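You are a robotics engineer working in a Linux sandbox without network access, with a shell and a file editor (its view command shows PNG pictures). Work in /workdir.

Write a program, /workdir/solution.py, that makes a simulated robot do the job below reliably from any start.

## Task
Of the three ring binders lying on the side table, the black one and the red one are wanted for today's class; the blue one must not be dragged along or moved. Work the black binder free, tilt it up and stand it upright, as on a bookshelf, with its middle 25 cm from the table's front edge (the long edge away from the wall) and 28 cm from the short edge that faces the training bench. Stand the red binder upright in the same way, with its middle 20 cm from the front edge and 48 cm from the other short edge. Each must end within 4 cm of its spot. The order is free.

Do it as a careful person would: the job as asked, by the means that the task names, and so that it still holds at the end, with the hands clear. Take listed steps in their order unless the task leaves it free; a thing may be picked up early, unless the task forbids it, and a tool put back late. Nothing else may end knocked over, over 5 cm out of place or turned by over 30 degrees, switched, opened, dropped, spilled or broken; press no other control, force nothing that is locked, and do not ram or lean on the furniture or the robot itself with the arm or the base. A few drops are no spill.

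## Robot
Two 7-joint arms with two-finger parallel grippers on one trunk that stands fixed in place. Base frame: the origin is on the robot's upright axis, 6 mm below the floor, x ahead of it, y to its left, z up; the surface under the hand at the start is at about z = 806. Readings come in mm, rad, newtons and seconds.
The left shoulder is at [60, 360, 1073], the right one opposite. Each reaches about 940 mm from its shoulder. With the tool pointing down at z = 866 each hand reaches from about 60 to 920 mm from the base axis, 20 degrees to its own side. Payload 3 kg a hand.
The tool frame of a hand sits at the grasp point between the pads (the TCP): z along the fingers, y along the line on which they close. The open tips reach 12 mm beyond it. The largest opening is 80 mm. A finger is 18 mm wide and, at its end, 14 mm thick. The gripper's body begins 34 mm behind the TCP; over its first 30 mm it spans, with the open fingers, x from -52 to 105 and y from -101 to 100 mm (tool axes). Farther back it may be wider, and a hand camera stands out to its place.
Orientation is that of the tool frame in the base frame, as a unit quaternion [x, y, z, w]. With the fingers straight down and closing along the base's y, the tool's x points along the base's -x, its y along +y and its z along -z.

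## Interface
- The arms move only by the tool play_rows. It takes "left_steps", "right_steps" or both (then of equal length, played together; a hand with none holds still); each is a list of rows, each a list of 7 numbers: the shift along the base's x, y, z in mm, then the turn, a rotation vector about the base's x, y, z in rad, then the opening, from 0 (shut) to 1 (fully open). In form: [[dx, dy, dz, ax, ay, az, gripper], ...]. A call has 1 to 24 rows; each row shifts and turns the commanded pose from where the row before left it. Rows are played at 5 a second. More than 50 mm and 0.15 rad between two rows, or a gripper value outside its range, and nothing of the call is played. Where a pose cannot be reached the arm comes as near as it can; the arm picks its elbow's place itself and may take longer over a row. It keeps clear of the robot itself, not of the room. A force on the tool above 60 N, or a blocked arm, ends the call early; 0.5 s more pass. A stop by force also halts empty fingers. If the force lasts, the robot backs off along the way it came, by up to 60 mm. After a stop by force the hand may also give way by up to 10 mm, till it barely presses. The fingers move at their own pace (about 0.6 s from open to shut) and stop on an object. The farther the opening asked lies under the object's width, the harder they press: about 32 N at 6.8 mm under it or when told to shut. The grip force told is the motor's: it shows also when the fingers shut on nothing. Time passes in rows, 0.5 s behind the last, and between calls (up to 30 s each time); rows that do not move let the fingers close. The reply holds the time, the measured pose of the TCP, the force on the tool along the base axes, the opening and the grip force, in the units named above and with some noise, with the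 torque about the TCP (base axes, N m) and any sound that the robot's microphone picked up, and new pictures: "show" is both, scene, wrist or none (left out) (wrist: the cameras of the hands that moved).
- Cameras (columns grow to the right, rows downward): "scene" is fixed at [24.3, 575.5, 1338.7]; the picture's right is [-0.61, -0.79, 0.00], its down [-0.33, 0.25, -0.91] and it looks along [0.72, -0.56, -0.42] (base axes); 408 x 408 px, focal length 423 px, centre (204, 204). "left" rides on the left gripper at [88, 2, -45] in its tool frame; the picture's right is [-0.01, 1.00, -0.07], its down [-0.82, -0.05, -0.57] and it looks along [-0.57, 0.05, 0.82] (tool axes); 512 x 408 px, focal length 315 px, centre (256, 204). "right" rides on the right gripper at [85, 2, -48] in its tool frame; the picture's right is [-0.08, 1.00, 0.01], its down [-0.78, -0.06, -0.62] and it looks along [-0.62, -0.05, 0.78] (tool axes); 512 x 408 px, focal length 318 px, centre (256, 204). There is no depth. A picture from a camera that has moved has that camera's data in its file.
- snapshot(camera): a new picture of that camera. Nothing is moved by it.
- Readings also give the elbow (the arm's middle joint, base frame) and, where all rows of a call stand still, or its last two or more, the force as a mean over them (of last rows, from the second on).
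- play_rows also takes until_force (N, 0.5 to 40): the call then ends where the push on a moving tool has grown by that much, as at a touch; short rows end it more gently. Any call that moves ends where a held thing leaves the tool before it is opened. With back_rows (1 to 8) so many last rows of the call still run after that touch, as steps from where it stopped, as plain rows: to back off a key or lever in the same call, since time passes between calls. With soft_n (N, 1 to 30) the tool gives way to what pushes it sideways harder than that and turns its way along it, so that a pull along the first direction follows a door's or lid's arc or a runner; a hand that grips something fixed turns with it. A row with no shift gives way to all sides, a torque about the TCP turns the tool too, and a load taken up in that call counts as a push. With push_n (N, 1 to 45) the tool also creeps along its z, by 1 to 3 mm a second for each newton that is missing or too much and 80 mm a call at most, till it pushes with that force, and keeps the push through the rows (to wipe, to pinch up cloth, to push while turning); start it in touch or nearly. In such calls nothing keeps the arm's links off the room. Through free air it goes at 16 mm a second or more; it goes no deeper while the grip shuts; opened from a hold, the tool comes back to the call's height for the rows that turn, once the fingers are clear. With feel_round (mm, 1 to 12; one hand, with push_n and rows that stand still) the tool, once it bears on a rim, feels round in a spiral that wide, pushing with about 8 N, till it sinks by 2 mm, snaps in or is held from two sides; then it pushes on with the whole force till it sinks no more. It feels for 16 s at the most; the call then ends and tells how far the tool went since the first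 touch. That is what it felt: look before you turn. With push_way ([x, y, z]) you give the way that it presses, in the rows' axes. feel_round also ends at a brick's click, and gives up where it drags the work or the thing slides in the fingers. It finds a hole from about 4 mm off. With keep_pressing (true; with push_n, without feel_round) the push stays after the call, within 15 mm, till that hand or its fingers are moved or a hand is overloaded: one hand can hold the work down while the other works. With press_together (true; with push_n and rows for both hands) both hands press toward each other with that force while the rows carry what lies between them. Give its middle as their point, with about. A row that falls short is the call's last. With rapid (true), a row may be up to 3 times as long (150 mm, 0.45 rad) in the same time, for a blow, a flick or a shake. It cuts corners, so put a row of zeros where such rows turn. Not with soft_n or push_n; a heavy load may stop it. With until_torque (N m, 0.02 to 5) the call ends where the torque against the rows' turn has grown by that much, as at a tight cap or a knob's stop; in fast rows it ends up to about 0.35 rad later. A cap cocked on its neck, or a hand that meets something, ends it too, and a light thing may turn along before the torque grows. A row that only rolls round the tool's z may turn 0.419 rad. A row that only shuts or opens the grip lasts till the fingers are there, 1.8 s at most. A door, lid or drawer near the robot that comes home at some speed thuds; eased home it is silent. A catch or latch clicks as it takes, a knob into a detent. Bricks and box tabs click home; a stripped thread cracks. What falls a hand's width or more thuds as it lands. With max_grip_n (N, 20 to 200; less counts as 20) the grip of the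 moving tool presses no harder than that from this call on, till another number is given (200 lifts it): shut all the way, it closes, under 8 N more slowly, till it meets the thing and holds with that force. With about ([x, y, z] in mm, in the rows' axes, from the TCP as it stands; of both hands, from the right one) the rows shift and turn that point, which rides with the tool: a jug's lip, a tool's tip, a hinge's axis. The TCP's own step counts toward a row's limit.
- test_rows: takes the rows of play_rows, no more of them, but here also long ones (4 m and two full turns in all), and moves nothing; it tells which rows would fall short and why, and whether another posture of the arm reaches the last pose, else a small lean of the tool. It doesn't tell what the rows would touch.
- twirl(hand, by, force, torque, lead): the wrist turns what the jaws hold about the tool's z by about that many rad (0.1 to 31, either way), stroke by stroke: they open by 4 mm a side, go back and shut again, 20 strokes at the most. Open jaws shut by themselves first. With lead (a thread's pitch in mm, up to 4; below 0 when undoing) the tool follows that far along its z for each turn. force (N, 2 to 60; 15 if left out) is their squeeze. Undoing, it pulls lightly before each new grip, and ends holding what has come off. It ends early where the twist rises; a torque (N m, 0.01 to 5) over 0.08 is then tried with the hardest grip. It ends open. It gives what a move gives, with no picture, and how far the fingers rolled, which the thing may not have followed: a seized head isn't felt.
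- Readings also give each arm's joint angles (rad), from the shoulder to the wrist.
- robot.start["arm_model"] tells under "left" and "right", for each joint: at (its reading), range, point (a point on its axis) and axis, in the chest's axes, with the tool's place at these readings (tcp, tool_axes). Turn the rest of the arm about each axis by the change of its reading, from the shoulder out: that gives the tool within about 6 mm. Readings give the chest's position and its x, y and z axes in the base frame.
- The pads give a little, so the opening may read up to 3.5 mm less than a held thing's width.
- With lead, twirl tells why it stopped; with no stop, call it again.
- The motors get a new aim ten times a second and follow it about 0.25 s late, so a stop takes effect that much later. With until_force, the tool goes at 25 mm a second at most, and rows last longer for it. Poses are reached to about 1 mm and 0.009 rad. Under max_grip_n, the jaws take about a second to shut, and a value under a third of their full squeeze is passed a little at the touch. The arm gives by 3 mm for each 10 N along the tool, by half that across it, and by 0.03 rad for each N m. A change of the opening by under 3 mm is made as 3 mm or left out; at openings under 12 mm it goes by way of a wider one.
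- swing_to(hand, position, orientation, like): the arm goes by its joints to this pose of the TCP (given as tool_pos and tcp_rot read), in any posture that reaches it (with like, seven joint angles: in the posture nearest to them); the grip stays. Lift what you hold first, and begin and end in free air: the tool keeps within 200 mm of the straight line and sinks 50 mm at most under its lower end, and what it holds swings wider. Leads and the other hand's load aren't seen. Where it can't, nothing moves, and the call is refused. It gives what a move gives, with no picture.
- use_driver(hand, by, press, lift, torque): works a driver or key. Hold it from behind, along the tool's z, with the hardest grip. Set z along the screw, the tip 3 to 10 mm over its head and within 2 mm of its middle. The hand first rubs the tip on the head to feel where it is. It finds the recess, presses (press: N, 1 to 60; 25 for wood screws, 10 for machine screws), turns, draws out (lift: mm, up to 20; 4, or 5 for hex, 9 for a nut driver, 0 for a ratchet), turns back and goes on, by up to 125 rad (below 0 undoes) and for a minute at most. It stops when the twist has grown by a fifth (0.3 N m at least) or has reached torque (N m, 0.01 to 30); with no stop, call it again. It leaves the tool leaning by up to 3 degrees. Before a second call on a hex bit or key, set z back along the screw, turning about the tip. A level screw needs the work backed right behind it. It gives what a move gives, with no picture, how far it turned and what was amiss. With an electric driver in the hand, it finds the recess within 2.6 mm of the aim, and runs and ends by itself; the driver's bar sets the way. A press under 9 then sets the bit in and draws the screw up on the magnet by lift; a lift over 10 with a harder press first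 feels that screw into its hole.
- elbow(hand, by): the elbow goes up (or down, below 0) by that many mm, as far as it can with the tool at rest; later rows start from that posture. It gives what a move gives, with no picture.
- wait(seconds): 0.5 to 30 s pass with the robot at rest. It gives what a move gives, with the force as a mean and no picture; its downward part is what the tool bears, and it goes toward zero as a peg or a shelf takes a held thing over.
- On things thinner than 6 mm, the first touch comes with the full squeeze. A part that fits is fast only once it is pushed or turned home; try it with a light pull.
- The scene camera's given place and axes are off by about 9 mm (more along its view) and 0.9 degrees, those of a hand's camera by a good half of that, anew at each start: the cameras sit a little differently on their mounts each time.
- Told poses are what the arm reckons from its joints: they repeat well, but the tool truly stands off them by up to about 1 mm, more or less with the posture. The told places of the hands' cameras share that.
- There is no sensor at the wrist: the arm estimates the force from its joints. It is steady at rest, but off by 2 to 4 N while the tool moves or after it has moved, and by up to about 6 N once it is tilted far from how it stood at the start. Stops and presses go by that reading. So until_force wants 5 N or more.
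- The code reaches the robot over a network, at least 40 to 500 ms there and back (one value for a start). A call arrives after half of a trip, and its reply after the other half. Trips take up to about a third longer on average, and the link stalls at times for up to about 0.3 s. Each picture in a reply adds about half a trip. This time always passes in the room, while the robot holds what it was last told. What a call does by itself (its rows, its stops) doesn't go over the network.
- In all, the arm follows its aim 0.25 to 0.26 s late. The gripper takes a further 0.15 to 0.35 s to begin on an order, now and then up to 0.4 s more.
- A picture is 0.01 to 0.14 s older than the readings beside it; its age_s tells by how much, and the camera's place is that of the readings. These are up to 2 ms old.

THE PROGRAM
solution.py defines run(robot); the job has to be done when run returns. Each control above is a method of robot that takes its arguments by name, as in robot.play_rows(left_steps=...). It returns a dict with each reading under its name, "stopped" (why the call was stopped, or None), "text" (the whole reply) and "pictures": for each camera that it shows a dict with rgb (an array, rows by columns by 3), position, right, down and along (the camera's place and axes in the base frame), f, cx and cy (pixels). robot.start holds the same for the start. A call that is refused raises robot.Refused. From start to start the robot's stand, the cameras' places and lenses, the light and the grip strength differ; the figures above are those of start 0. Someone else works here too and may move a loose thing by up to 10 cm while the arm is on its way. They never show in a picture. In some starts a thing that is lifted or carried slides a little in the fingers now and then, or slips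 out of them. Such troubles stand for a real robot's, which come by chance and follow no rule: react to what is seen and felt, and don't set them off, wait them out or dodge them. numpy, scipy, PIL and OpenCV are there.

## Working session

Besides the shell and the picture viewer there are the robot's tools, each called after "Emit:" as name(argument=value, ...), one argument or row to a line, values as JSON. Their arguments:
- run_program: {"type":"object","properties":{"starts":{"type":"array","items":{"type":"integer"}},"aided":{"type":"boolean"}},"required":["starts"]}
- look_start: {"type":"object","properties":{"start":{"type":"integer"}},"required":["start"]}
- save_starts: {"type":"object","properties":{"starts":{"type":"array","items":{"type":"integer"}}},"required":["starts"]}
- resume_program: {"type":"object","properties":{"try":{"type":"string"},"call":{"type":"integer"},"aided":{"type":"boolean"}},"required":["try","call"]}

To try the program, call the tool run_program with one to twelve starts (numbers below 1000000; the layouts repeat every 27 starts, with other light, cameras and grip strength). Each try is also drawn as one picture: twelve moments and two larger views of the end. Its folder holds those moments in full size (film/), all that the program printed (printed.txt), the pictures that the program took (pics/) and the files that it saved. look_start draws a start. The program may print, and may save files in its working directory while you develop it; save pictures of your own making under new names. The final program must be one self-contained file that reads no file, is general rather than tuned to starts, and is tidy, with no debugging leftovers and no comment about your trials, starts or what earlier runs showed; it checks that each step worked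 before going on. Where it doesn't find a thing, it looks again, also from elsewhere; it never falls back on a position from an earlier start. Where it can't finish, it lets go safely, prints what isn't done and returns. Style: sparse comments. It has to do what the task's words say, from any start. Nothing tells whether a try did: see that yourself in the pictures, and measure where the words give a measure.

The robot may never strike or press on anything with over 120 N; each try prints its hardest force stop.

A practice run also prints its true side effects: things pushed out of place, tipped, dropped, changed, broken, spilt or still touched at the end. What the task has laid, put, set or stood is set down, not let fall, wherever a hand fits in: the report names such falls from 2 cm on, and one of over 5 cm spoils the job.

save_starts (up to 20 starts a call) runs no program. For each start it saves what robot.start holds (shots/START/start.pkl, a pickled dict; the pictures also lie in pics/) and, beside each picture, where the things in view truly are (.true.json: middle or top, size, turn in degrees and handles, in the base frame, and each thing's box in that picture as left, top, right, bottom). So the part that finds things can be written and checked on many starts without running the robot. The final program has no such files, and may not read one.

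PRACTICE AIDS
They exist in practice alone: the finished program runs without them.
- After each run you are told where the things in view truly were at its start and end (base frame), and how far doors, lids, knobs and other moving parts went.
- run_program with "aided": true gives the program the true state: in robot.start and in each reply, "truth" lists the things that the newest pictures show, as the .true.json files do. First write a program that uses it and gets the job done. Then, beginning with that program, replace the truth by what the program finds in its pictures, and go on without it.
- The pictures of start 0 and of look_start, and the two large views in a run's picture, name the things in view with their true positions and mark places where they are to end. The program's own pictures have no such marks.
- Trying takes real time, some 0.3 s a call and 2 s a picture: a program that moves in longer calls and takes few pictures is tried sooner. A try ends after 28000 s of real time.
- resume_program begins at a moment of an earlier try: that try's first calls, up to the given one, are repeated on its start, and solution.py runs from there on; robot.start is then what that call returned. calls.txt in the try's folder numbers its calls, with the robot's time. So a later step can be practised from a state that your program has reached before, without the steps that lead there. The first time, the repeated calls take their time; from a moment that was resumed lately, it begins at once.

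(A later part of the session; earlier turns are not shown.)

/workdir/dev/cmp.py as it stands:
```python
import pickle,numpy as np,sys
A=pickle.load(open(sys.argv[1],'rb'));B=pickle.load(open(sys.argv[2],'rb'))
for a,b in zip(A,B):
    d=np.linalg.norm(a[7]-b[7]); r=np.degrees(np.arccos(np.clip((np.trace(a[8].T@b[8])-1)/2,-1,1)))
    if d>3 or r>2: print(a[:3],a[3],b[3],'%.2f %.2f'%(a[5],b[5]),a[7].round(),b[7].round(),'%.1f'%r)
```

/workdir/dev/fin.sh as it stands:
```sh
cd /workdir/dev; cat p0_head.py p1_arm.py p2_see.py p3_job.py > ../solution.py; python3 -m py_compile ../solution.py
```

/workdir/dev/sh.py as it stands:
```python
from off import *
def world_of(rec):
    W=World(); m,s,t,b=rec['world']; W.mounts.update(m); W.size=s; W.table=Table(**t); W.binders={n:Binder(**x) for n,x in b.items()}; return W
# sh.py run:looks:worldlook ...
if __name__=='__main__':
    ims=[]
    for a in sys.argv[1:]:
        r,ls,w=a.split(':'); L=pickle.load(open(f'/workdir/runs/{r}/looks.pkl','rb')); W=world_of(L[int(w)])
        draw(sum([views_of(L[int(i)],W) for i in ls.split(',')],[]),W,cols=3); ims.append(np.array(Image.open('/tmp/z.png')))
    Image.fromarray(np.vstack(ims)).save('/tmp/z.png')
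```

Emit:
run_program(
  starts=[0,5,10,1,7,8],
)

```text
start 0: the program ran to its end; ended at 576 s after 256 calls; force stops 0; side effects: binder was dropped, not set down; ring binder was let fall 6 cm into its place; picture: runs/045_start0/film.png
truly, at the start (base frame, mm): ring binder middle [635.0, 60.0, 911.0], turned 94.0 degrees; ring binder middle [636.0, 112.0, 837.0], turned 94.0 degrees; ring binder middle [687.0, -160.0, 837.0], turned 94.0 degrees
truly, at the end (base frame, mm): ring binder middle [819.0, -349.0, 965.0], turned -87.0 degrees; side table top top [910.0, 129.0, 806.0], turned -176.0 degrees; ring binder middle [715.0, 383.0, 965.0], turned -86.0 degrees; ring binder middle [687.0, -153.0, 837.0], turned 94.0 degrees
DROP right [ 812. -324. 1198.] pitch 75
Looking again: the black binder slipped out.
The black binder stands on its spot.
The red binder stands on its spot.

start 5: the program ran to its end; ended at 321 s after 183 calls; force stops 0; side effects: binder was dropped, not set down; ring binder was let fall 5 cm into its place; picture: runs/045_start5/film.png
truly, at the start (base frame, mm): ring binder middle [691.0, -14.0, 902.0], turned 88.0 degrees; side table top top [979.0, 77.0, 793.0], turned 178.0 degrees; ring binder middle [704.0, 97.0, 825.0], turned 88.0 degrees; ring binder middle [723.0, -186.0, 825.0], turned 89.0 degrees
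truly, at the end (base frame, mm): ring binder middle [839.0, -392.0, 958.0], turned -92.0 degrees; side table top top [979.0, 77.0, 793.0], turned 178.0 degrees; ring binder middle [809.0, 351.0, 958.0], turned -92.0 degrees; ring binder middle [723.0, -186.0, 826.0], turned 89.0 degrees
DROP right [ 832. -387. 1184.] pitch 75
Looking again: the black binder slipped out.
Looking again: the black binder has moved.
Looking again: the red binder did not get all the way: its weight has gone from the hand.
The black binder stands on its spot.
The red binder stands on its spot.

start 10: the program ran to its end; ended at 375 s after 205 calls; force stops 0; side effects: none; picture: runs/045_start10/film.png
truly, at the start (base frame, mm): ring binder middle [684.0, 29.0, 898.0], turned 85.0 degrees; side table top top [971.0, 49.0, 795.0], turned 175.0 degrees; ring binder middle [697.0, 84.0, 826.0], turned 85.0 degrees; ring binder middle [706.0, -216.0, 826.0], turned 85.0 degrees
truly, at the end (base frame, mm): ring binder middle [801.0, -422.0, 959.0], turned -96.0 degrees; side table top top [971.0, 49.0, 795.0], turned 175.0 degrees; ring binder middle [821.0, 331.0, 959.0], turned -96.0 degrees; ring binder middle [706.0, -216.0, 826.0], turned 85.0 degrees
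DROP right [ 800. -408. 1198.] pitch 75
Looking again: the black binder slipped out.
The black binder stands on its spot.
The red binder stands on its spot.

start 1: the program ran to its end; ended at 426 s after 229 calls; force stops 0; side effects: binder was dropped, not set down; ring binder was let fall 6 cm into its place; picture: runs/045_start1/film.png
truly, at the start (base frame, mm): ring binder middle [694.0, 71.0, 906.0], turned 89.0 degrees; ring binder middle [669.0, 123.0, 834.0], turned 89.0 degrees; ring binder middle [690.0, -159.0, 834.0], turned 89.0 degrees
truly, at the end (base frame, mm): ring binder middle [809.0, -359.0, 968.0], turned -92.0 degrees; side table top top [944.0, 108.0, 803.0], turned 179.0 degrees; ring binder middle [775.0, 377.0, 968.0], turned -91.0 degrees; ring binder middle [690.0, -159.0, 834.0], turned 89.0 degrees
DROP right [ 812. -355. 1206.] pitch 75
Looking again: the black binder slipped out.
The black binder stands on its spot.
The red binder stands on its spot.

start 7: the program ran to its end; ended at 533 s after 244 calls; force stops 0; side effects: none; picture: runs/045_start7/film.png
truly, at the start (base frame, mm): ring binder middle [652.0, 9.0, 904.0], turned 97.0 degrees; side table top top [913.0, 218.0, 795.0], turned -173.0 degrees; ring binder middle [635.0, 194.0, 828.0], turned 97.0 degrees; ring binder middle [669.0, -92.0, 828.0], turned 97.0 degrees
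truly, at the end (base frame, mm): ring binder middle [844.0, -274.0, 954.0], turned -83.0 degrees; side table top top [913.0, 218.0, 795.0], turned -173.0 degrees; ring binder middle [708.0, 465.0, 954.0], turned -83.0 degrees; ring binder middle [669.0, -91.0, 828.0], turned 97.0 degrees
DROP right [ 832. -261. 1192.] pitch 75
Looking again: the black binder slipped out.
The black binder stands on its spot.
The red binder stands on its spot.

start 8: the program ran to its end; ended at 251 s after 134 calls; force stops 0; side effects: ring binder was let fall 5 cm into its place; picture: runs/045_start8/film.png
truly, at the start (base frame, mm): ring binder middle [669.0, 88.0, 894.0], turned 90.0 degrees; side table top top [951.0, 141.0, 791.0], turned -180.0 degrees; ring binder middle [675.0, 142.0, 822.0], turned 90.0 degrees; ring binder middle [716.0, -148.0, 822.0], turned 90.0 degrees
truly, at the end (base frame, mm): ring binder middle [828.0, -342.0, 953.0], turned -90.0 degrees; side table top top [951.0, 141.0, 791.0], turned -180.0 degrees; ring binder middle [771.0, 404.0, 953.0], turned -89.0 degrees; ring binder middle [716.0, -148.0, 822.0], turned 90.0 degrees
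DROP right [ 824. -328. 1188.] pitch 75
Looking again: the black binder slipped out.
The black binder stands on its spot.
The red binder stands on its spot.
```

```bash
cd /workdir/dev && for s in 8 5 1 0 7 10; do echo == $s; grep -B1 "heard" ../runs/045_start$s/log.txt | sed 's/ q \[[^]]*\]//' | cut -c1-120;  grep "^SEE [tl].*black True" ../runs/045_start$s/log.txt | cut -c1-110 | sed -n 3,3p; grep " r .*stand/feel" ../runs/045_start$s/log.txt | sed 's/ q \[[^]]*\]//' | cut -c1-120; done; for s in 6 18 21; do grep -c heard ../runs/044_start$s/log.txt; done
```

```text
== 8
SEE locate black True 0.08 -> 0.89 [ 771.4 -336.4  953. ] [-69.5  69.5  69.4] []
   174.8 r stand/feel [828.4, -338.7, 1093.3] f [-0.6, -0.8, -5.9] w 67.2 66.4 stopped in row 12 (right hand): the force
== 5
SEE locate black True 0.17 -> 0.81 [ 858.1 -381.6  957.5] [-69.2  69.2  69.4] []
   196.4 r stand/feel [840.8, -388.2, 1102.4] f [0.5, -0.6, -6.1] w 71.4 38.8 stopped in row 12 (right hand): the force 
== 1
   106.7 r stand/carry [812.2, -355.4, 1205.9] f [-0.8, 1.9, 0.1] w 79.8 0.1 
      ! heard: thud
SEE locate black True 0.12 -> 0.78 [ 881.7 -538.9  831.9] [ 1.5  1.8 94.3] []
   311.4 r retrieve/stand/feel [691.9, -374.3, 1114.3] f [-0.6, -0.1, -10.5] w 67.9 32.7 stopped in row 11 (right hand):
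   350.8 r stand/feel [811.3, -356.8, 1113.3] f [1.0, -0.1, -11.0] w 67.5 33.0 stopped in row 13 (right hand): the force
== 0
   125.1 r stand/carry [812.1, -324.5, 1197.8] f [0.0, 0.5, -0.4] w 80.0 0.1 
      ! heard: thud
SEE locate black True 0.11 -> 0.77 [ 877.1 -496.4  836.3] [  1.8   2.1 104.9] []
   436.6 r retrieve/stand/feel [702.2, -374.5, 1105.3] f [-0.3, 0.0, -6.5] w 69.3 31.8 stopped in row 12 (right hand): t
   485.0 r stand/feel [820.8, -345.3, 1103.3] f [0.6, 0.2, -6.9] w 69.1 31.5 stopped in row 12 (right hand): the force o
== 7
SEE locate black True 0.07 -> 0.85 [ 887.4 -453.4  829.5] [  1.7   2.  101.8] []
   400.7 r retrieve/stand/feel [729.2, -303.4, 1095.3] f [0.4, 2.5, -8.7] w 72.0 52.7 stopped in row 12 (right hand): th
   445.9 r stand/feel [844.4, -271.6, 1093.0] f [-2.1, 0.7, -6.8] w 72.3 52.7 stopped in row 11 (right hand): the force 
== 10
SEE locate black True 0.40 -> 0.90 [639.6  30.9 899.9] [ 2.   0.1 -5. ] []
   266.9 r retrieve/stand/feel [681.3, -428.6, 1105.9] f [1.0, 0.3, -5.0] w 67.4 25.8 stopped in row 10 (right hand): th
   302.8 r stand/feel [802.5, -419.2, 1103.0] f [-1.0, 0.2, -4.9] w 67.2 26.1 stopped in row 13 (right hand): the force 
0
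0
0
```

```bash
cd /workdir/dev && for f in p0_head p2_see p3_job; do cp $f.py bak/${f%%_*}_v35.py; done; (cat p0_head.py p1_arm.py p2_see.py p3_job.py spy.py drop.py; echo "MODE='rows'") > ../solution.py && python3 -m py_compile ../solution.py
```

```text
(no output)
```

Emit:
run_program(
  starts=[2,3,4,9,11,12,13,17,20,26],
)

```text
start 2: the program ran to its end; ended at 505 s after 261 calls; force stops 0; side effects: none; picture: runs/046_start2/film.png
truly, at the start (base frame, mm): ring binder middle [672.0, 80.0, 910.0], turned 93.0 degrees; ring binder middle [667.0, 186.0, 835.0], turned 93.0 degrees; ring binder middle [681.0, -107.0, 835.0], turned 93.0 degrees
truly, at the end (base frame, mm): ring binder middle [821.0, -300.0, 958.0], turned -89.0 degrees; side table top top [942.0, 186.0, 803.0], turned -177.0 degrees; ring binder middle [751.0, 445.0, 958.0], turned -87.0 degrees; ring binder middle [681.0, -107.0, 835.0], turned 93.0 degrees
DROP right [ 577.   55. 1120.] pitch 42
Looking again: the black binder did not get all the way: staged.
Looking again: the black binder slipped out.
Looking again: the black binder did not get all the way: its weight has gone from the hand.
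Looking again: the black binder did not get all the way: its weight has gone from the hand.
DROP left [ 677.  182. 1007.] pitch 90
Looking again: the left hand fell short (staged).
Looking again: the red binder did not get all the way: its weight has gone from the hand.
The black binder stands on its spot.
The red binder stands on its spot.

start 3: the program ran to its end; ended at 530 s after 324 calls; force stops 0; side effects: none; picture: runs/046_start3/film.png
truly, at the start (base frame, mm): ring binder middle [628.0, 112.0, 900.0], turned 94.0 degrees; side table top top [905.0, 231.0, 794.0], turned -176.0 degrees; ring binder middle [630.0, 219.0, 826.0], turned 94.0 degrees; ring binder middle [676.0, -59.0, 826.0], turned 94.0 degrees
truly, at the end (base frame, mm): ring binder middle [811.0, -253.0, 959.0], turned -86.0 degrees; side table top top [905.0, 231.0, 794.0], turned -176.0 degrees; ring binder middle [711.0, 482.0, 959.0], turned -87.0 degrees; ring binder middle [677.0, -57.0, 826.0], turned 94.0 degrees
DROP right [ 685.    7. 1200.] pitch 75
Looking again: the black binder did not get all the way: staged.
Looking again: the black binder did not get all the way: its weight has gone from the hand.
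Looking again: the black binder did not get all the way: its weight has gone from the hand.
Looking again: the black binder did not get all the way: its weight has gone from the hand.
Looking again: the black binder did not get all the way: its weight has gone from the hand.
Looking again: the black binder did not get all the way: its weight has gone from the hand.
Looking again: the black binder did not get all the way: its weight has gone from the hand.
DROP left [637. 216. 933.] pitch 90
Looking again: the left hand fell short (staged).
The black binder stands on its spot.
The red binder stands on its spot.

start 4: the program ran to its end; ended at 471 s after 217 calls; force stops 0; side effects: none; picture: runs/046_start4/film.png
truly, at the start (base frame, mm): ring binder middle [658.0, -130.0, 908.0], turned 85.0 degrees; side table top top [952.0, 18.0, 798.0], turned 175.0 degrees; ring binder middle [675.0, 54.0, 831.0], turned 85.0 degrees; ring binder middle [648.0, -235.0, 831.0], turned 85.0 degrees
truly, at the end (base frame, mm): ring binder middle [782.0, -448.0, 957.0], turned -96.0 degrees; side table top top [952.0, 18.0, 798.0], turned 175.0 degrees; ring binder middle [800.0, 299.0, 957.0], turned -96.0 degrees; ring binder middle [642.0, -234.0, 831.0], turned 86.0 degrees
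DROP right [ 580. -158. 1154.] pitch 48
Looking again: the black binder did not get all the way: staged.
DROP left [ 734.  104. 1117.] pitch 85
Looking again: the red binder did not get all the way: staged.
Looking again: the red binder did not get all the way: its weight has gone from the hand.
The black binder stands on its spot.
The red binder stands on its spot.

start 9: the program ran to its end; ended at 320 s after 176 calls; force stops 0; side effects: none; picture: runs/046_start9/film.png
truly, at the start (base frame, mm): ring binder middle [646.0, 16.0, 915.0], turned 84.0 degrees; side table top top [932.0, 33.0, 802.0], turned 174.0 degrees; ring binder middle [656.0, 64.0, 836.0], turned 84.0 degrees; ring binder middle [665.0, -227.0, 836.0], turned 84.0 degrees
truly, at the end (base frame, mm): ring binder middle [754.0, -432.0, 964.0], turned -96.0 degrees; side table top top [932.0, 33.0, 802.0], turned 174.0 degrees; ring binder middle [785.0, 317.0, 964.0], turned -96.0 degrees; ring binder middle [664.0, -227.0, 836.0], turned 84.0 degrees
DROP right [ 588.   -8. 1197.] pitch 62
Looking again: the black binder did not get all the way: staged.
DROP left [665.  60. 980.] pitch 90
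Looking again: the left hand fell short (staged).
The black binder stands on its spot.
The red binder stands on its spot.

start 11: the program ran to its end; ended at 348 s after 198 calls; force stops 0; side effects: none; picture: runs/046_start11/film.png
truly, at the start (base frame, mm): ring binder middle [631.0, -16.0, 905.0], turned 93.0 degrees; side table top top [900.0, 173.0, 796.0], turned -177.0 degrees; ring binder middle [621.0, 167.0, 828.0], turned 93.0 degrees; ring binder middle [636.0, -121.0, 828.0], turned 93.0 degrees
truly, at the end (base frame, mm): ring binder middle [798.0, -315.0, 954.0], turned -87.0 degrees; side table top top [900.0, 173.0, 796.0], turned -177.0 degrees; ring binder middle [711.0, 430.0, 954.0], turned -87.0 degrees; ring binder middle [636.0, -121.0, 828.0], turned 93.0 degrees
DROP left [ 677.  244. 1118.] pitch 85
Looking again: the red binder did not get all the way: staged.
Looking again: the red binder slipped out.
Looking again: the red binder did not get all the way: its weight has gone from the hand.
The black binder stands on its spot.
The red binder stands on its spot.

start 12: the program ran to its end; ended at 353 s after 187 calls; force stops 0; side effects: none; picture: runs/046_start12/film.png
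truly, at the start (base frame, mm): ring binder middle [649.0, -20.0, 912.0], turned 92.0 degrees; side table top top [922.0, 163.0, 802.0], turned -178.0 degrees; ring binder middle [643.0, 164.0, 835.0], turned 92.0 degrees; ring binder middle [653.0, -125.0, 835.0], turned 92.0 degrees
truly, at the end (base frame, mm): ring binder middle [811.0, -322.0, 961.0], turned -89.0 degrees; side table top top [922.0, 163.0, 802.0], turned -178.0 degrees; ring binder middle [738.0, 424.0, 961.0], turned -89.0 degrees; ring binder middle [651.0, -125.0, 835.0], turned 92.0 degrees
DROP right [ 544.  -56. 1106.] pitch 37
Looking again: the black binder did not get all the way: staged.
DROP left [559. 165. 985.] pitch 29
Looking again: the red binder did not get all the way: staged.
The black binder stands on its spot.
The red binder stands on its spot.

start 13: the program ran to its end; ended at 260 s after 139 calls; force stops 0; side effects: none; picture: runs/046_start13/film.png
truly, at the start (base frame, mm): ring binder middle [618.0, -130.0, 919.0], turned 84.0 degrees; side table top top [914.0, 14.0, 809.0], turned 174.0 degrees; ring binder middle [638.0, 55.0, 842.0], turned 84.0 degrees; ring binder middle [607.0, -233.0, 842.0], turned 84.0 degrees
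truly, at the end (base frame, mm): ring binder middle [737.0, -449.0, 968.0], turned -96.0 degrees; side table top top [914.0, 14.0, 809.0], turned 174.0 degrees; ring binder middle [766.0, 299.0, 968.0], turned -96.0 degrees; ring binder middle [607.0, -233.0, 842.0], turned 84.0 degrees
DROP left [537.  68. 963.] pitch 23
Looking again: the red binder did not get all the way: staged.
The black binder stands on its spot.
The red binder stands on its spot.

start 17: the program ran to its end; ended at 376 s after 172 calls; force stops 0; side effects: none; picture: runs/046_start17/film.png
truly, at the start (base frame, mm): ring binder middle [658.0, -36.0, 907.0], turned 85.0 degrees; side table top top [951.0, 32.0, 793.0], turned 174.0 degrees; ring binder middle [679.0, 70.0, 827.0], turned 84.0 degrees; ring binder middle [684.0, -230.0, 827.0], turned 84.0 degrees
truly, at the end (base frame, mm): ring binder middle [777.0, -438.0, 958.0], turned -95.0 degrees; side table top top [951.0, 32.0, 793.0], turned 174.0 degrees; ring binder middle [801.0, 307.0, 958.0], turned -96.0 degrees; ring binder middle [684.0, -230.0, 827.0], turned 84.0 degrees
DROP right [ 654.  -66. 1209.] pitch 74
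Looking again: the black binder did not get all the way: staged.
DROP left [ 640.   84. 1065.] pitch 46
Looking again: the red binder did not get all the way: staged.
The black binder stands on its spot.
The red binder stands on its spot.

start 20: the program ran to its end; ended at 336 s after 183 calls; force stops 0; side effects: none; picture: runs/046_start20/film.png
truly, at the start (base frame, mm): ring binder middle [676.0, 117.0, 909.0], turned 91.0 degrees; ring binder middle [641.0, 164.0, 836.0], turned 91.0 degrees; ring binder middle [645.0, -127.0, 836.0], turned 91.0 degrees
truly, at the end (base frame, mm): ring binder middle [804.0, -323.0, 963.0], turned -89.0 degrees; side table top top [920.0, 158.0, 804.0], turned -179.0 degrees; ring binder middle [739.0, 421.0, 963.0], turned -89.0 degrees; ring binder middle [644.0, -127.0, 836.0], turned 91.0 degrees
DROP right [ 555.   83. 1199.] pitch 71
Looking again: the black binder did not get all the way: staged.
DROP left [ 709.  291. 1125.] pitch 85
Looking again: the red binder did not get all the way: staged.
The black binder stands on its spot.
The red binder stands on its spot.

start 26: the program ran to its end; ended at 408 s after 188 calls; force stops 0; side effects: none; picture: runs/046_start26/film.png
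truly, at the start (base frame, mm): ring binder middle [659.0, -65.0, 902.0], turned 85.0 degrees; side table top top [951.0, 87.0, 793.0], turned 175.0 degrees; ring binder middle [674.0, 121.0, 825.0], turned 85.0 degrees; ring binder middle [650.0, -169.0, 825.0], turned 85.0 degrees
truly, at the end (base frame, mm): ring binder middle [786.0, -381.0, 951.0], turned -96.0 degrees; side table top top [951.0, 87.0, 793.0], turned 175.0 degrees; ring binder middle [793.0, 370.0, 952.0], turned -94.0 degrees; ring binder middle [649.0, -168.0, 825.0], turned 85.0 degrees
DROP right [ 554.  -91. 1110.] pitch 40
Looking again: the black binder did not get all the way: staged.
DROP left [ 644.  172. 1080.] pitch 88
Looking again: the left hand fell short (staged).
Looking again: the red binder did not get all the way: its weight has gone from the hand.
The black binder stands on its spot.
The red binder stands on its spot.
```

```bash
cd /workdir/dev && sh fin.sh; grep " r stand \| r stand/carry\| r stand/take/grip\| r stand/feel\|PRINT" ../runs/046_start3/log.txt | sed 's/stopped in row/S/; s/Looking again: the black binder did not get all the way//' | cut -c1-135 | sed -n 1,42p
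```

```text
   81.2 r stand/take/grip [441.5, 95.8, 904.1] f [-1.4, 0.4, -2.0] w 70.1 54.4 q [ 0.81  0.63  0.42  2.11 -1.88  1.68  1.1 ] 
   86.8 r stand [574.4, 74.5, 1201.5] f [0.5, -0.3, -6.6] w 70.1 54.4 q [ 0.52  0.66  0.51  0.8  -0.5   1.92 -0.82] 
   88.3 r stand/carry [628.0, 42.6, 1196.3] f [1.1, 0.1, -8.2] w 70.1 53.8 q [ 0.42  0.65  0.52  0.86 -0.56  1.8  -1.2 ] 
   90.3 r stand/carry [684.8, 7.4, 1200.1] f [1.1, -1.1, 0.0] w 80.0 0.7 q [ 0.32  0.67  0.55  0.86 -0.59  1.67 -1.65] 
PRINT DROP right [ 685.    7. 1200.] pitch 75
PRINT : staged.
   137.6 r stand/take/grip [683.0, -6.7, 1176.2] f [-0.3, -1.0, 1.9] w 69.8 53.8 q [ 0.45  0.52  0.2   1.09 -0.32  1.49 -1.65] 
   138.9 r stand [682.7, -6.3, 1207.4] f [-1.3, -2.3, 6.8] w 69.4 51.9 q [ 0.47  0.57  0.2   0.93 -0.33  1.6  -1.68] 
   140.2 r stand/carry [682.3, -6.6, 1207.4] f [-0.2, -2.4, 2.5] w 69.4 54.0 q [ 0.46  0.57  0.2   0.94 -0.33  1.59 -1.68] 
PRINT : its weight has gone from the hand.
   189.2 r stand/take/grip [679.2, -13.0, 1175.7] f [-0.6, 0.1, 0.9] w 69.8 53.6 q [ 0.44  0.51  0.2   1.11 -0.32  1.49 -1.62] 
   190.4 r stand [678.8, -12.2, 1203.3] f [-0.7, 0.6, -7.1] w 69.8 53.3 q [ 0.46  0.54  0.2   0.99 -0.33  1.58 -1.64] 
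   192.7 r stand/carry [707.2, -59.2, 1203.6] f [-1.7, 0.1, -1.4] w 69.4 54.4 q [ 0.31  0.45  0.25  1.16 -0.31  1.41 -2.1 ] 
   194.1 r stand/carry [693.9, -38.5, 1204.7] f [3.3, -3.0, 1.1] w 69.4 53.7 q [ 0.35  0.45  0.26  1.16 -0.32  1.43 -2.06] 
PRINT : its weight has gone from the hand.
   240.4 r stand/take/grip [694.0, -40.6, 1174.7] f [0.6, -0.5, 0.4] w 69.8 54.0 q [ 0.38  0.41  0.17  1.29 -0.27  1.31 -2.01] 
   241.7 r stand [693.3, -40.3, 1206.7] f [1.5, 1.6, 0.8] w 71.6 0.7 q [ 0.39  0.42  0.18  1.19 -0.27  1.4  -2.02] 
   242.4 r stand/carry [693.6, -40.0, 1206.5] f [-1.1, 2.4, -0.6] w 70.1 53.7 q [ 0.39  0.43  0.18  1.19 -0.27  1.4  -2.02] 
PRINT : its weight has gone from the hand.
   289.5 r stand/take/grip [711.5, -49.5, 1174.9] f [-1.5, -1.7, -0.4] w 69.8 54.2 q [ 0.36  0.46  0.18  1.21 -0.28  1.34 -2.  ] 
   290.9 r stand [710.9, -48.4, 1202.2] f [0.6, 0.4, -9.2] w 69.8 54.3 q [ 0.38  0.49  0.18  1.1  -0.29  1.43 -2.01] 
   292.5 r stand/carry [733.6, -89.0, 1201.1] f [-0.4, 0.1, -8.5] w 69.8 53.7 q [ 0.27  0.46  0.22  1.16 -0.25  1.34 -2.35] 
   294.5 r stand/carry [752.8, -128.5, 1200.8] f [-3.0, 1.2, 2.0] w 69.4 53.6 q [ 0.15  0.42  0.26  1.24 -0.19  1.23 -2.71] 
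   295.7 r stand/carry [744.7, -112.1, 1202.5] f [4.3, -2.7, 3.5] w 69.4 53.9 q [ 0.19  0.43  0.25  1.23 -0.23  1.26 -2.66] 
PRINT : its weight has gone from the hand.
   341.9 r stand/take/grip [742.1, -123.8, 1170.9] f [-0.4, -0.3, -1.8] w 69.8 54.1 q [ 0.26  0.38  0.12  1.37 -0.13  1.15 -2.66] 
   344.1 r stand [741.7, -124.6, 1204.0] f [-0.7, 1.0, 1.2] w 69.1 53.9 q [ 0.26  0.39  0.12  1.27 -0.13  1.24 -2.66] 
   344.9 r stand/carry [741.7, -124.5, 1204.0] f [-0.8, 1.1, 1.5] w 69.1 53.7 q [ 0.26  0.39  0.12  1.27 -0.13  1.24 -2.66] 
PRINT : its weight has gone from the hand.
   394.6 r stand/take/grip [737.2, -128.2, 1170.9] f [0.1, -1.4, -0.3] w 69.8 54.1 q [ 0.26  0.36  0.11  1.4  -0.13  1.15 -2.65] 
   397.5 r stand [736.8, -128.6, 1200.2] f [-0.6, 1.7, -2.2] w 69.4 53.8 q [ 0.26  0.36  0.11  1.32 -0.12  1.22 -2.66] 
   399.1 r stand/carry [769.1, -175.0, 1198.9] f [-0.5, 0.4, -2.1] w 69.4 53.5 q [ 0.18  0.43  0.11  1.22 -0.11  1.24 -2.88] 
   401.4 r stand/carry [802.3, -225.6, 1200.0] f [-0.9, 1.3, -2.2] w 69.4 53.9 q [ 0.12  0.53  0.11  1.07 -0.09  1.28 -3.  ] 
   402.9 r stand/carry [814.7, -246.6, 1154.7] f [1.0, 0.4, -1.6] w 69.4 53.9 q [ 0.08  0.54  0.11  1.17 -0.09  1.17 -3.03] 
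   404.1 r stand/carry [816.7, -246.5, 1133.2] f [4.9, -1.2, 6.0] w 69.4 54.0 q [ 0.08  0.55  0.11  1.22 -0.09  1.12 -3.02] 
   405.1 r stand/carry [815.0, -246.0, 1135.3] f [0.1, 0.2, -2.5] w 69.4 53.2 q [ 0.08  0.54  0.11  1.21 -0.09  1.14 -3.02] 
   407.9 r stand/feel [814.5, -246.9, 1133.2] f [-0.9, -0.8, 1.6] w 69.4 53.5 q [ 0.07  0.54  0.11  1.23 -0.09  1.12 -3.02] S 6 (right 
PRINT : its weight has gone from the hand.
PRINT DROP left [637. 216. 933.] pitch 90
PRINT Looking again: the left hand fell short (staged).
PRINT The black binder stands on its spot.
PRINT The red binder stands on its spot.
```

```bash
cd /workdir/dev && export OMP_NUM_THREADS=1 OPENBLAS_NUM_THREADS=1 && python3 t6.py 02 | head -8
```

```text
spot [0.38 0.45] [3.13 3.65] [6.33 8.66]
dz -3.77 1.81 5.35
angle [0.9  2.06 2.02] [2.09 2.31 2.31] [5.2  2.52 2.52]
agree [0.81 0.7  0.72] [0.91 0.86 0.91] [0.96 0.96 0.97]
margin [41.91 22.24  0.03] [61.42 36.27 15.94] [84.99 66.41 33.32]
size [303.42 264.71  70.06] [318.92 285.92  74.96] [330.32 299.09  80.21]
scene 0.57 0.89 1.0
time 9.02 10.48 11.67
```

```bash
cd /workdir/dev && export OMP_NUM_THREADS=1 OPENBLAS_NUM_THREADS=1 && python3 t6.py 03 | head -8
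```

```text
034_start240 [4.07 4.69] -0.53 [1.5  2.38 2.43] [0.84 0.85 0.89] [67.99 65.23 23.51] [329.14 295.84  78.22] 0.45
spot [0.92 1.28] [2.64 3.93] [5.36 8.54]
dz -2.68 1.39 6.18
angle [0.94 2.08 2.05] [2.05 2.31 2.3 ] [5.05 2.5  2.59]
agree [0.84 0.71 0.69] [0.91 0.86 0.91] [0.96 0.94 0.98]
margin [41.5  23.38 -0.56] [60.19 39.83 16.67] [83.47 73.04 29.52]
size [303.21 265.25  70.19] [317.64 286.37  75.12] [330.41 298.6   80.01]
scene 0.45 0.88 1.0
```

```bash
cd /workdir/dev && export OMP_NUM_THREADS=1 OPENBLAS_NUM_THREADS=1 && python3 t4.py /tmp/new.pkl 024 025 026 027 028 && python3 cmp.py /tmp/old.pkl /tmp/new.pkl | head; awk 'length>120{print FILENAME": "FNR}' ../solution.py; sed -n '/def look_over/,/def confirm/p;/def drag/,/def approach/p' p3_job.py | grep -v "^$" | sed -n '1,16p;56,90p'
```

```text
standing False 449 right [58. 69. 79. 87.] wrong [47. 53. 67.] tracked 337 lost 0
standing True 241 right [54. 59. 68. 80.] wrong [42. 50. 68.] tracked 171 lost 0
('026_start174', 15, 'black') False False 0.55 0.71 [ 807. -315.  965.] [ 811. -324.  963.] 4.2
('026_start174', 25, 'black') False False 0.55 0.68 [ 806. -315.  965.] [1058. -695.  930.] 102.9
('028_start202', 5, 'blue') False False 0.89 1.00 [ 605. -230.  848.] [ 605. -233.  854.] 177.7
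    def look_over(self, afresh=False):
        """Clears the hands away and finds the binders again; afresh, by a new search in all views."""
        world, self.seen = self.world, set()
        self.park_both()
        views = self.pictures("scene")
        for view, enough in (("park", CLEAR), ("high", CLEAR), ("aside", LIKELY)):
            views += self.look_from(view)
            if afresh and view != "aside":
                continue
            for name in COLOURS:
                if name in self.seen or (not afresh and world.track(views, name)) or world.locate(views, name, enough):
                    self.seen.add(name)
            if self.seen >= set(SPOTS):
                break
        self.park_both()
    def confirm(self, name, arm):
        else:
            self.drag(name, self.arms[SPOTS[name][0]], (-0.2, 0), pull)
    def toppled(self, name):
        """Tells whether a binder lies at the table's right end with its top end outward."""
        binder, table = self.world.binders[name], self.world.table
        near_end = binder.centre @ table.along < table.right + 220
        return binder.lying and near_end and binder.axes[:, 0] @ table.along > 0.5
    def retrieve(self, name):
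        """Draws a toppled binder to the table's corner and nudges it round till it can be taken."""
        arm, table, binder = self.arms["right"], self.world.table, self.world.binders[name]
        within_reach = arm.nearer(binder.on_cover(0) + Z * 170, DOWN, binder.axes[:, 1] * 110)[0]
        shift = level(table.point(75, table.right + 85) - within_reach)
        if self.hangs_free(name) and arm.chain.reaches(*Hold(binder, arm, True).pose(binder, -20)):
            self.stand(name)
        elif np.linalg.norm(shift) > 20:
            self.drag(name, arm, (level(within_reach - binder.centre) @ binder.axes / binder.size)[:2], shift)
        else:
            spine = level(binder.axes[:, 1])
            start, arm.opening = binder.on_cover(0.4, 0.5) + spine * 35 - Z * 12, 0.0
            arm.travel([(start + Z * 170, DOWN), (start + Z * 40, DOWN)], step=40)
            if not arm.feel(-Z * 40, force=10, step=2.5):
                arm.feel(-spine * 85, force=30, step=5)
            arm.follow([(arm.position + spine * 10, DOWN), (arm.position + spine * 10 + Z * 50, DOWN)])
    def approach(self, name, arm, hold):
```

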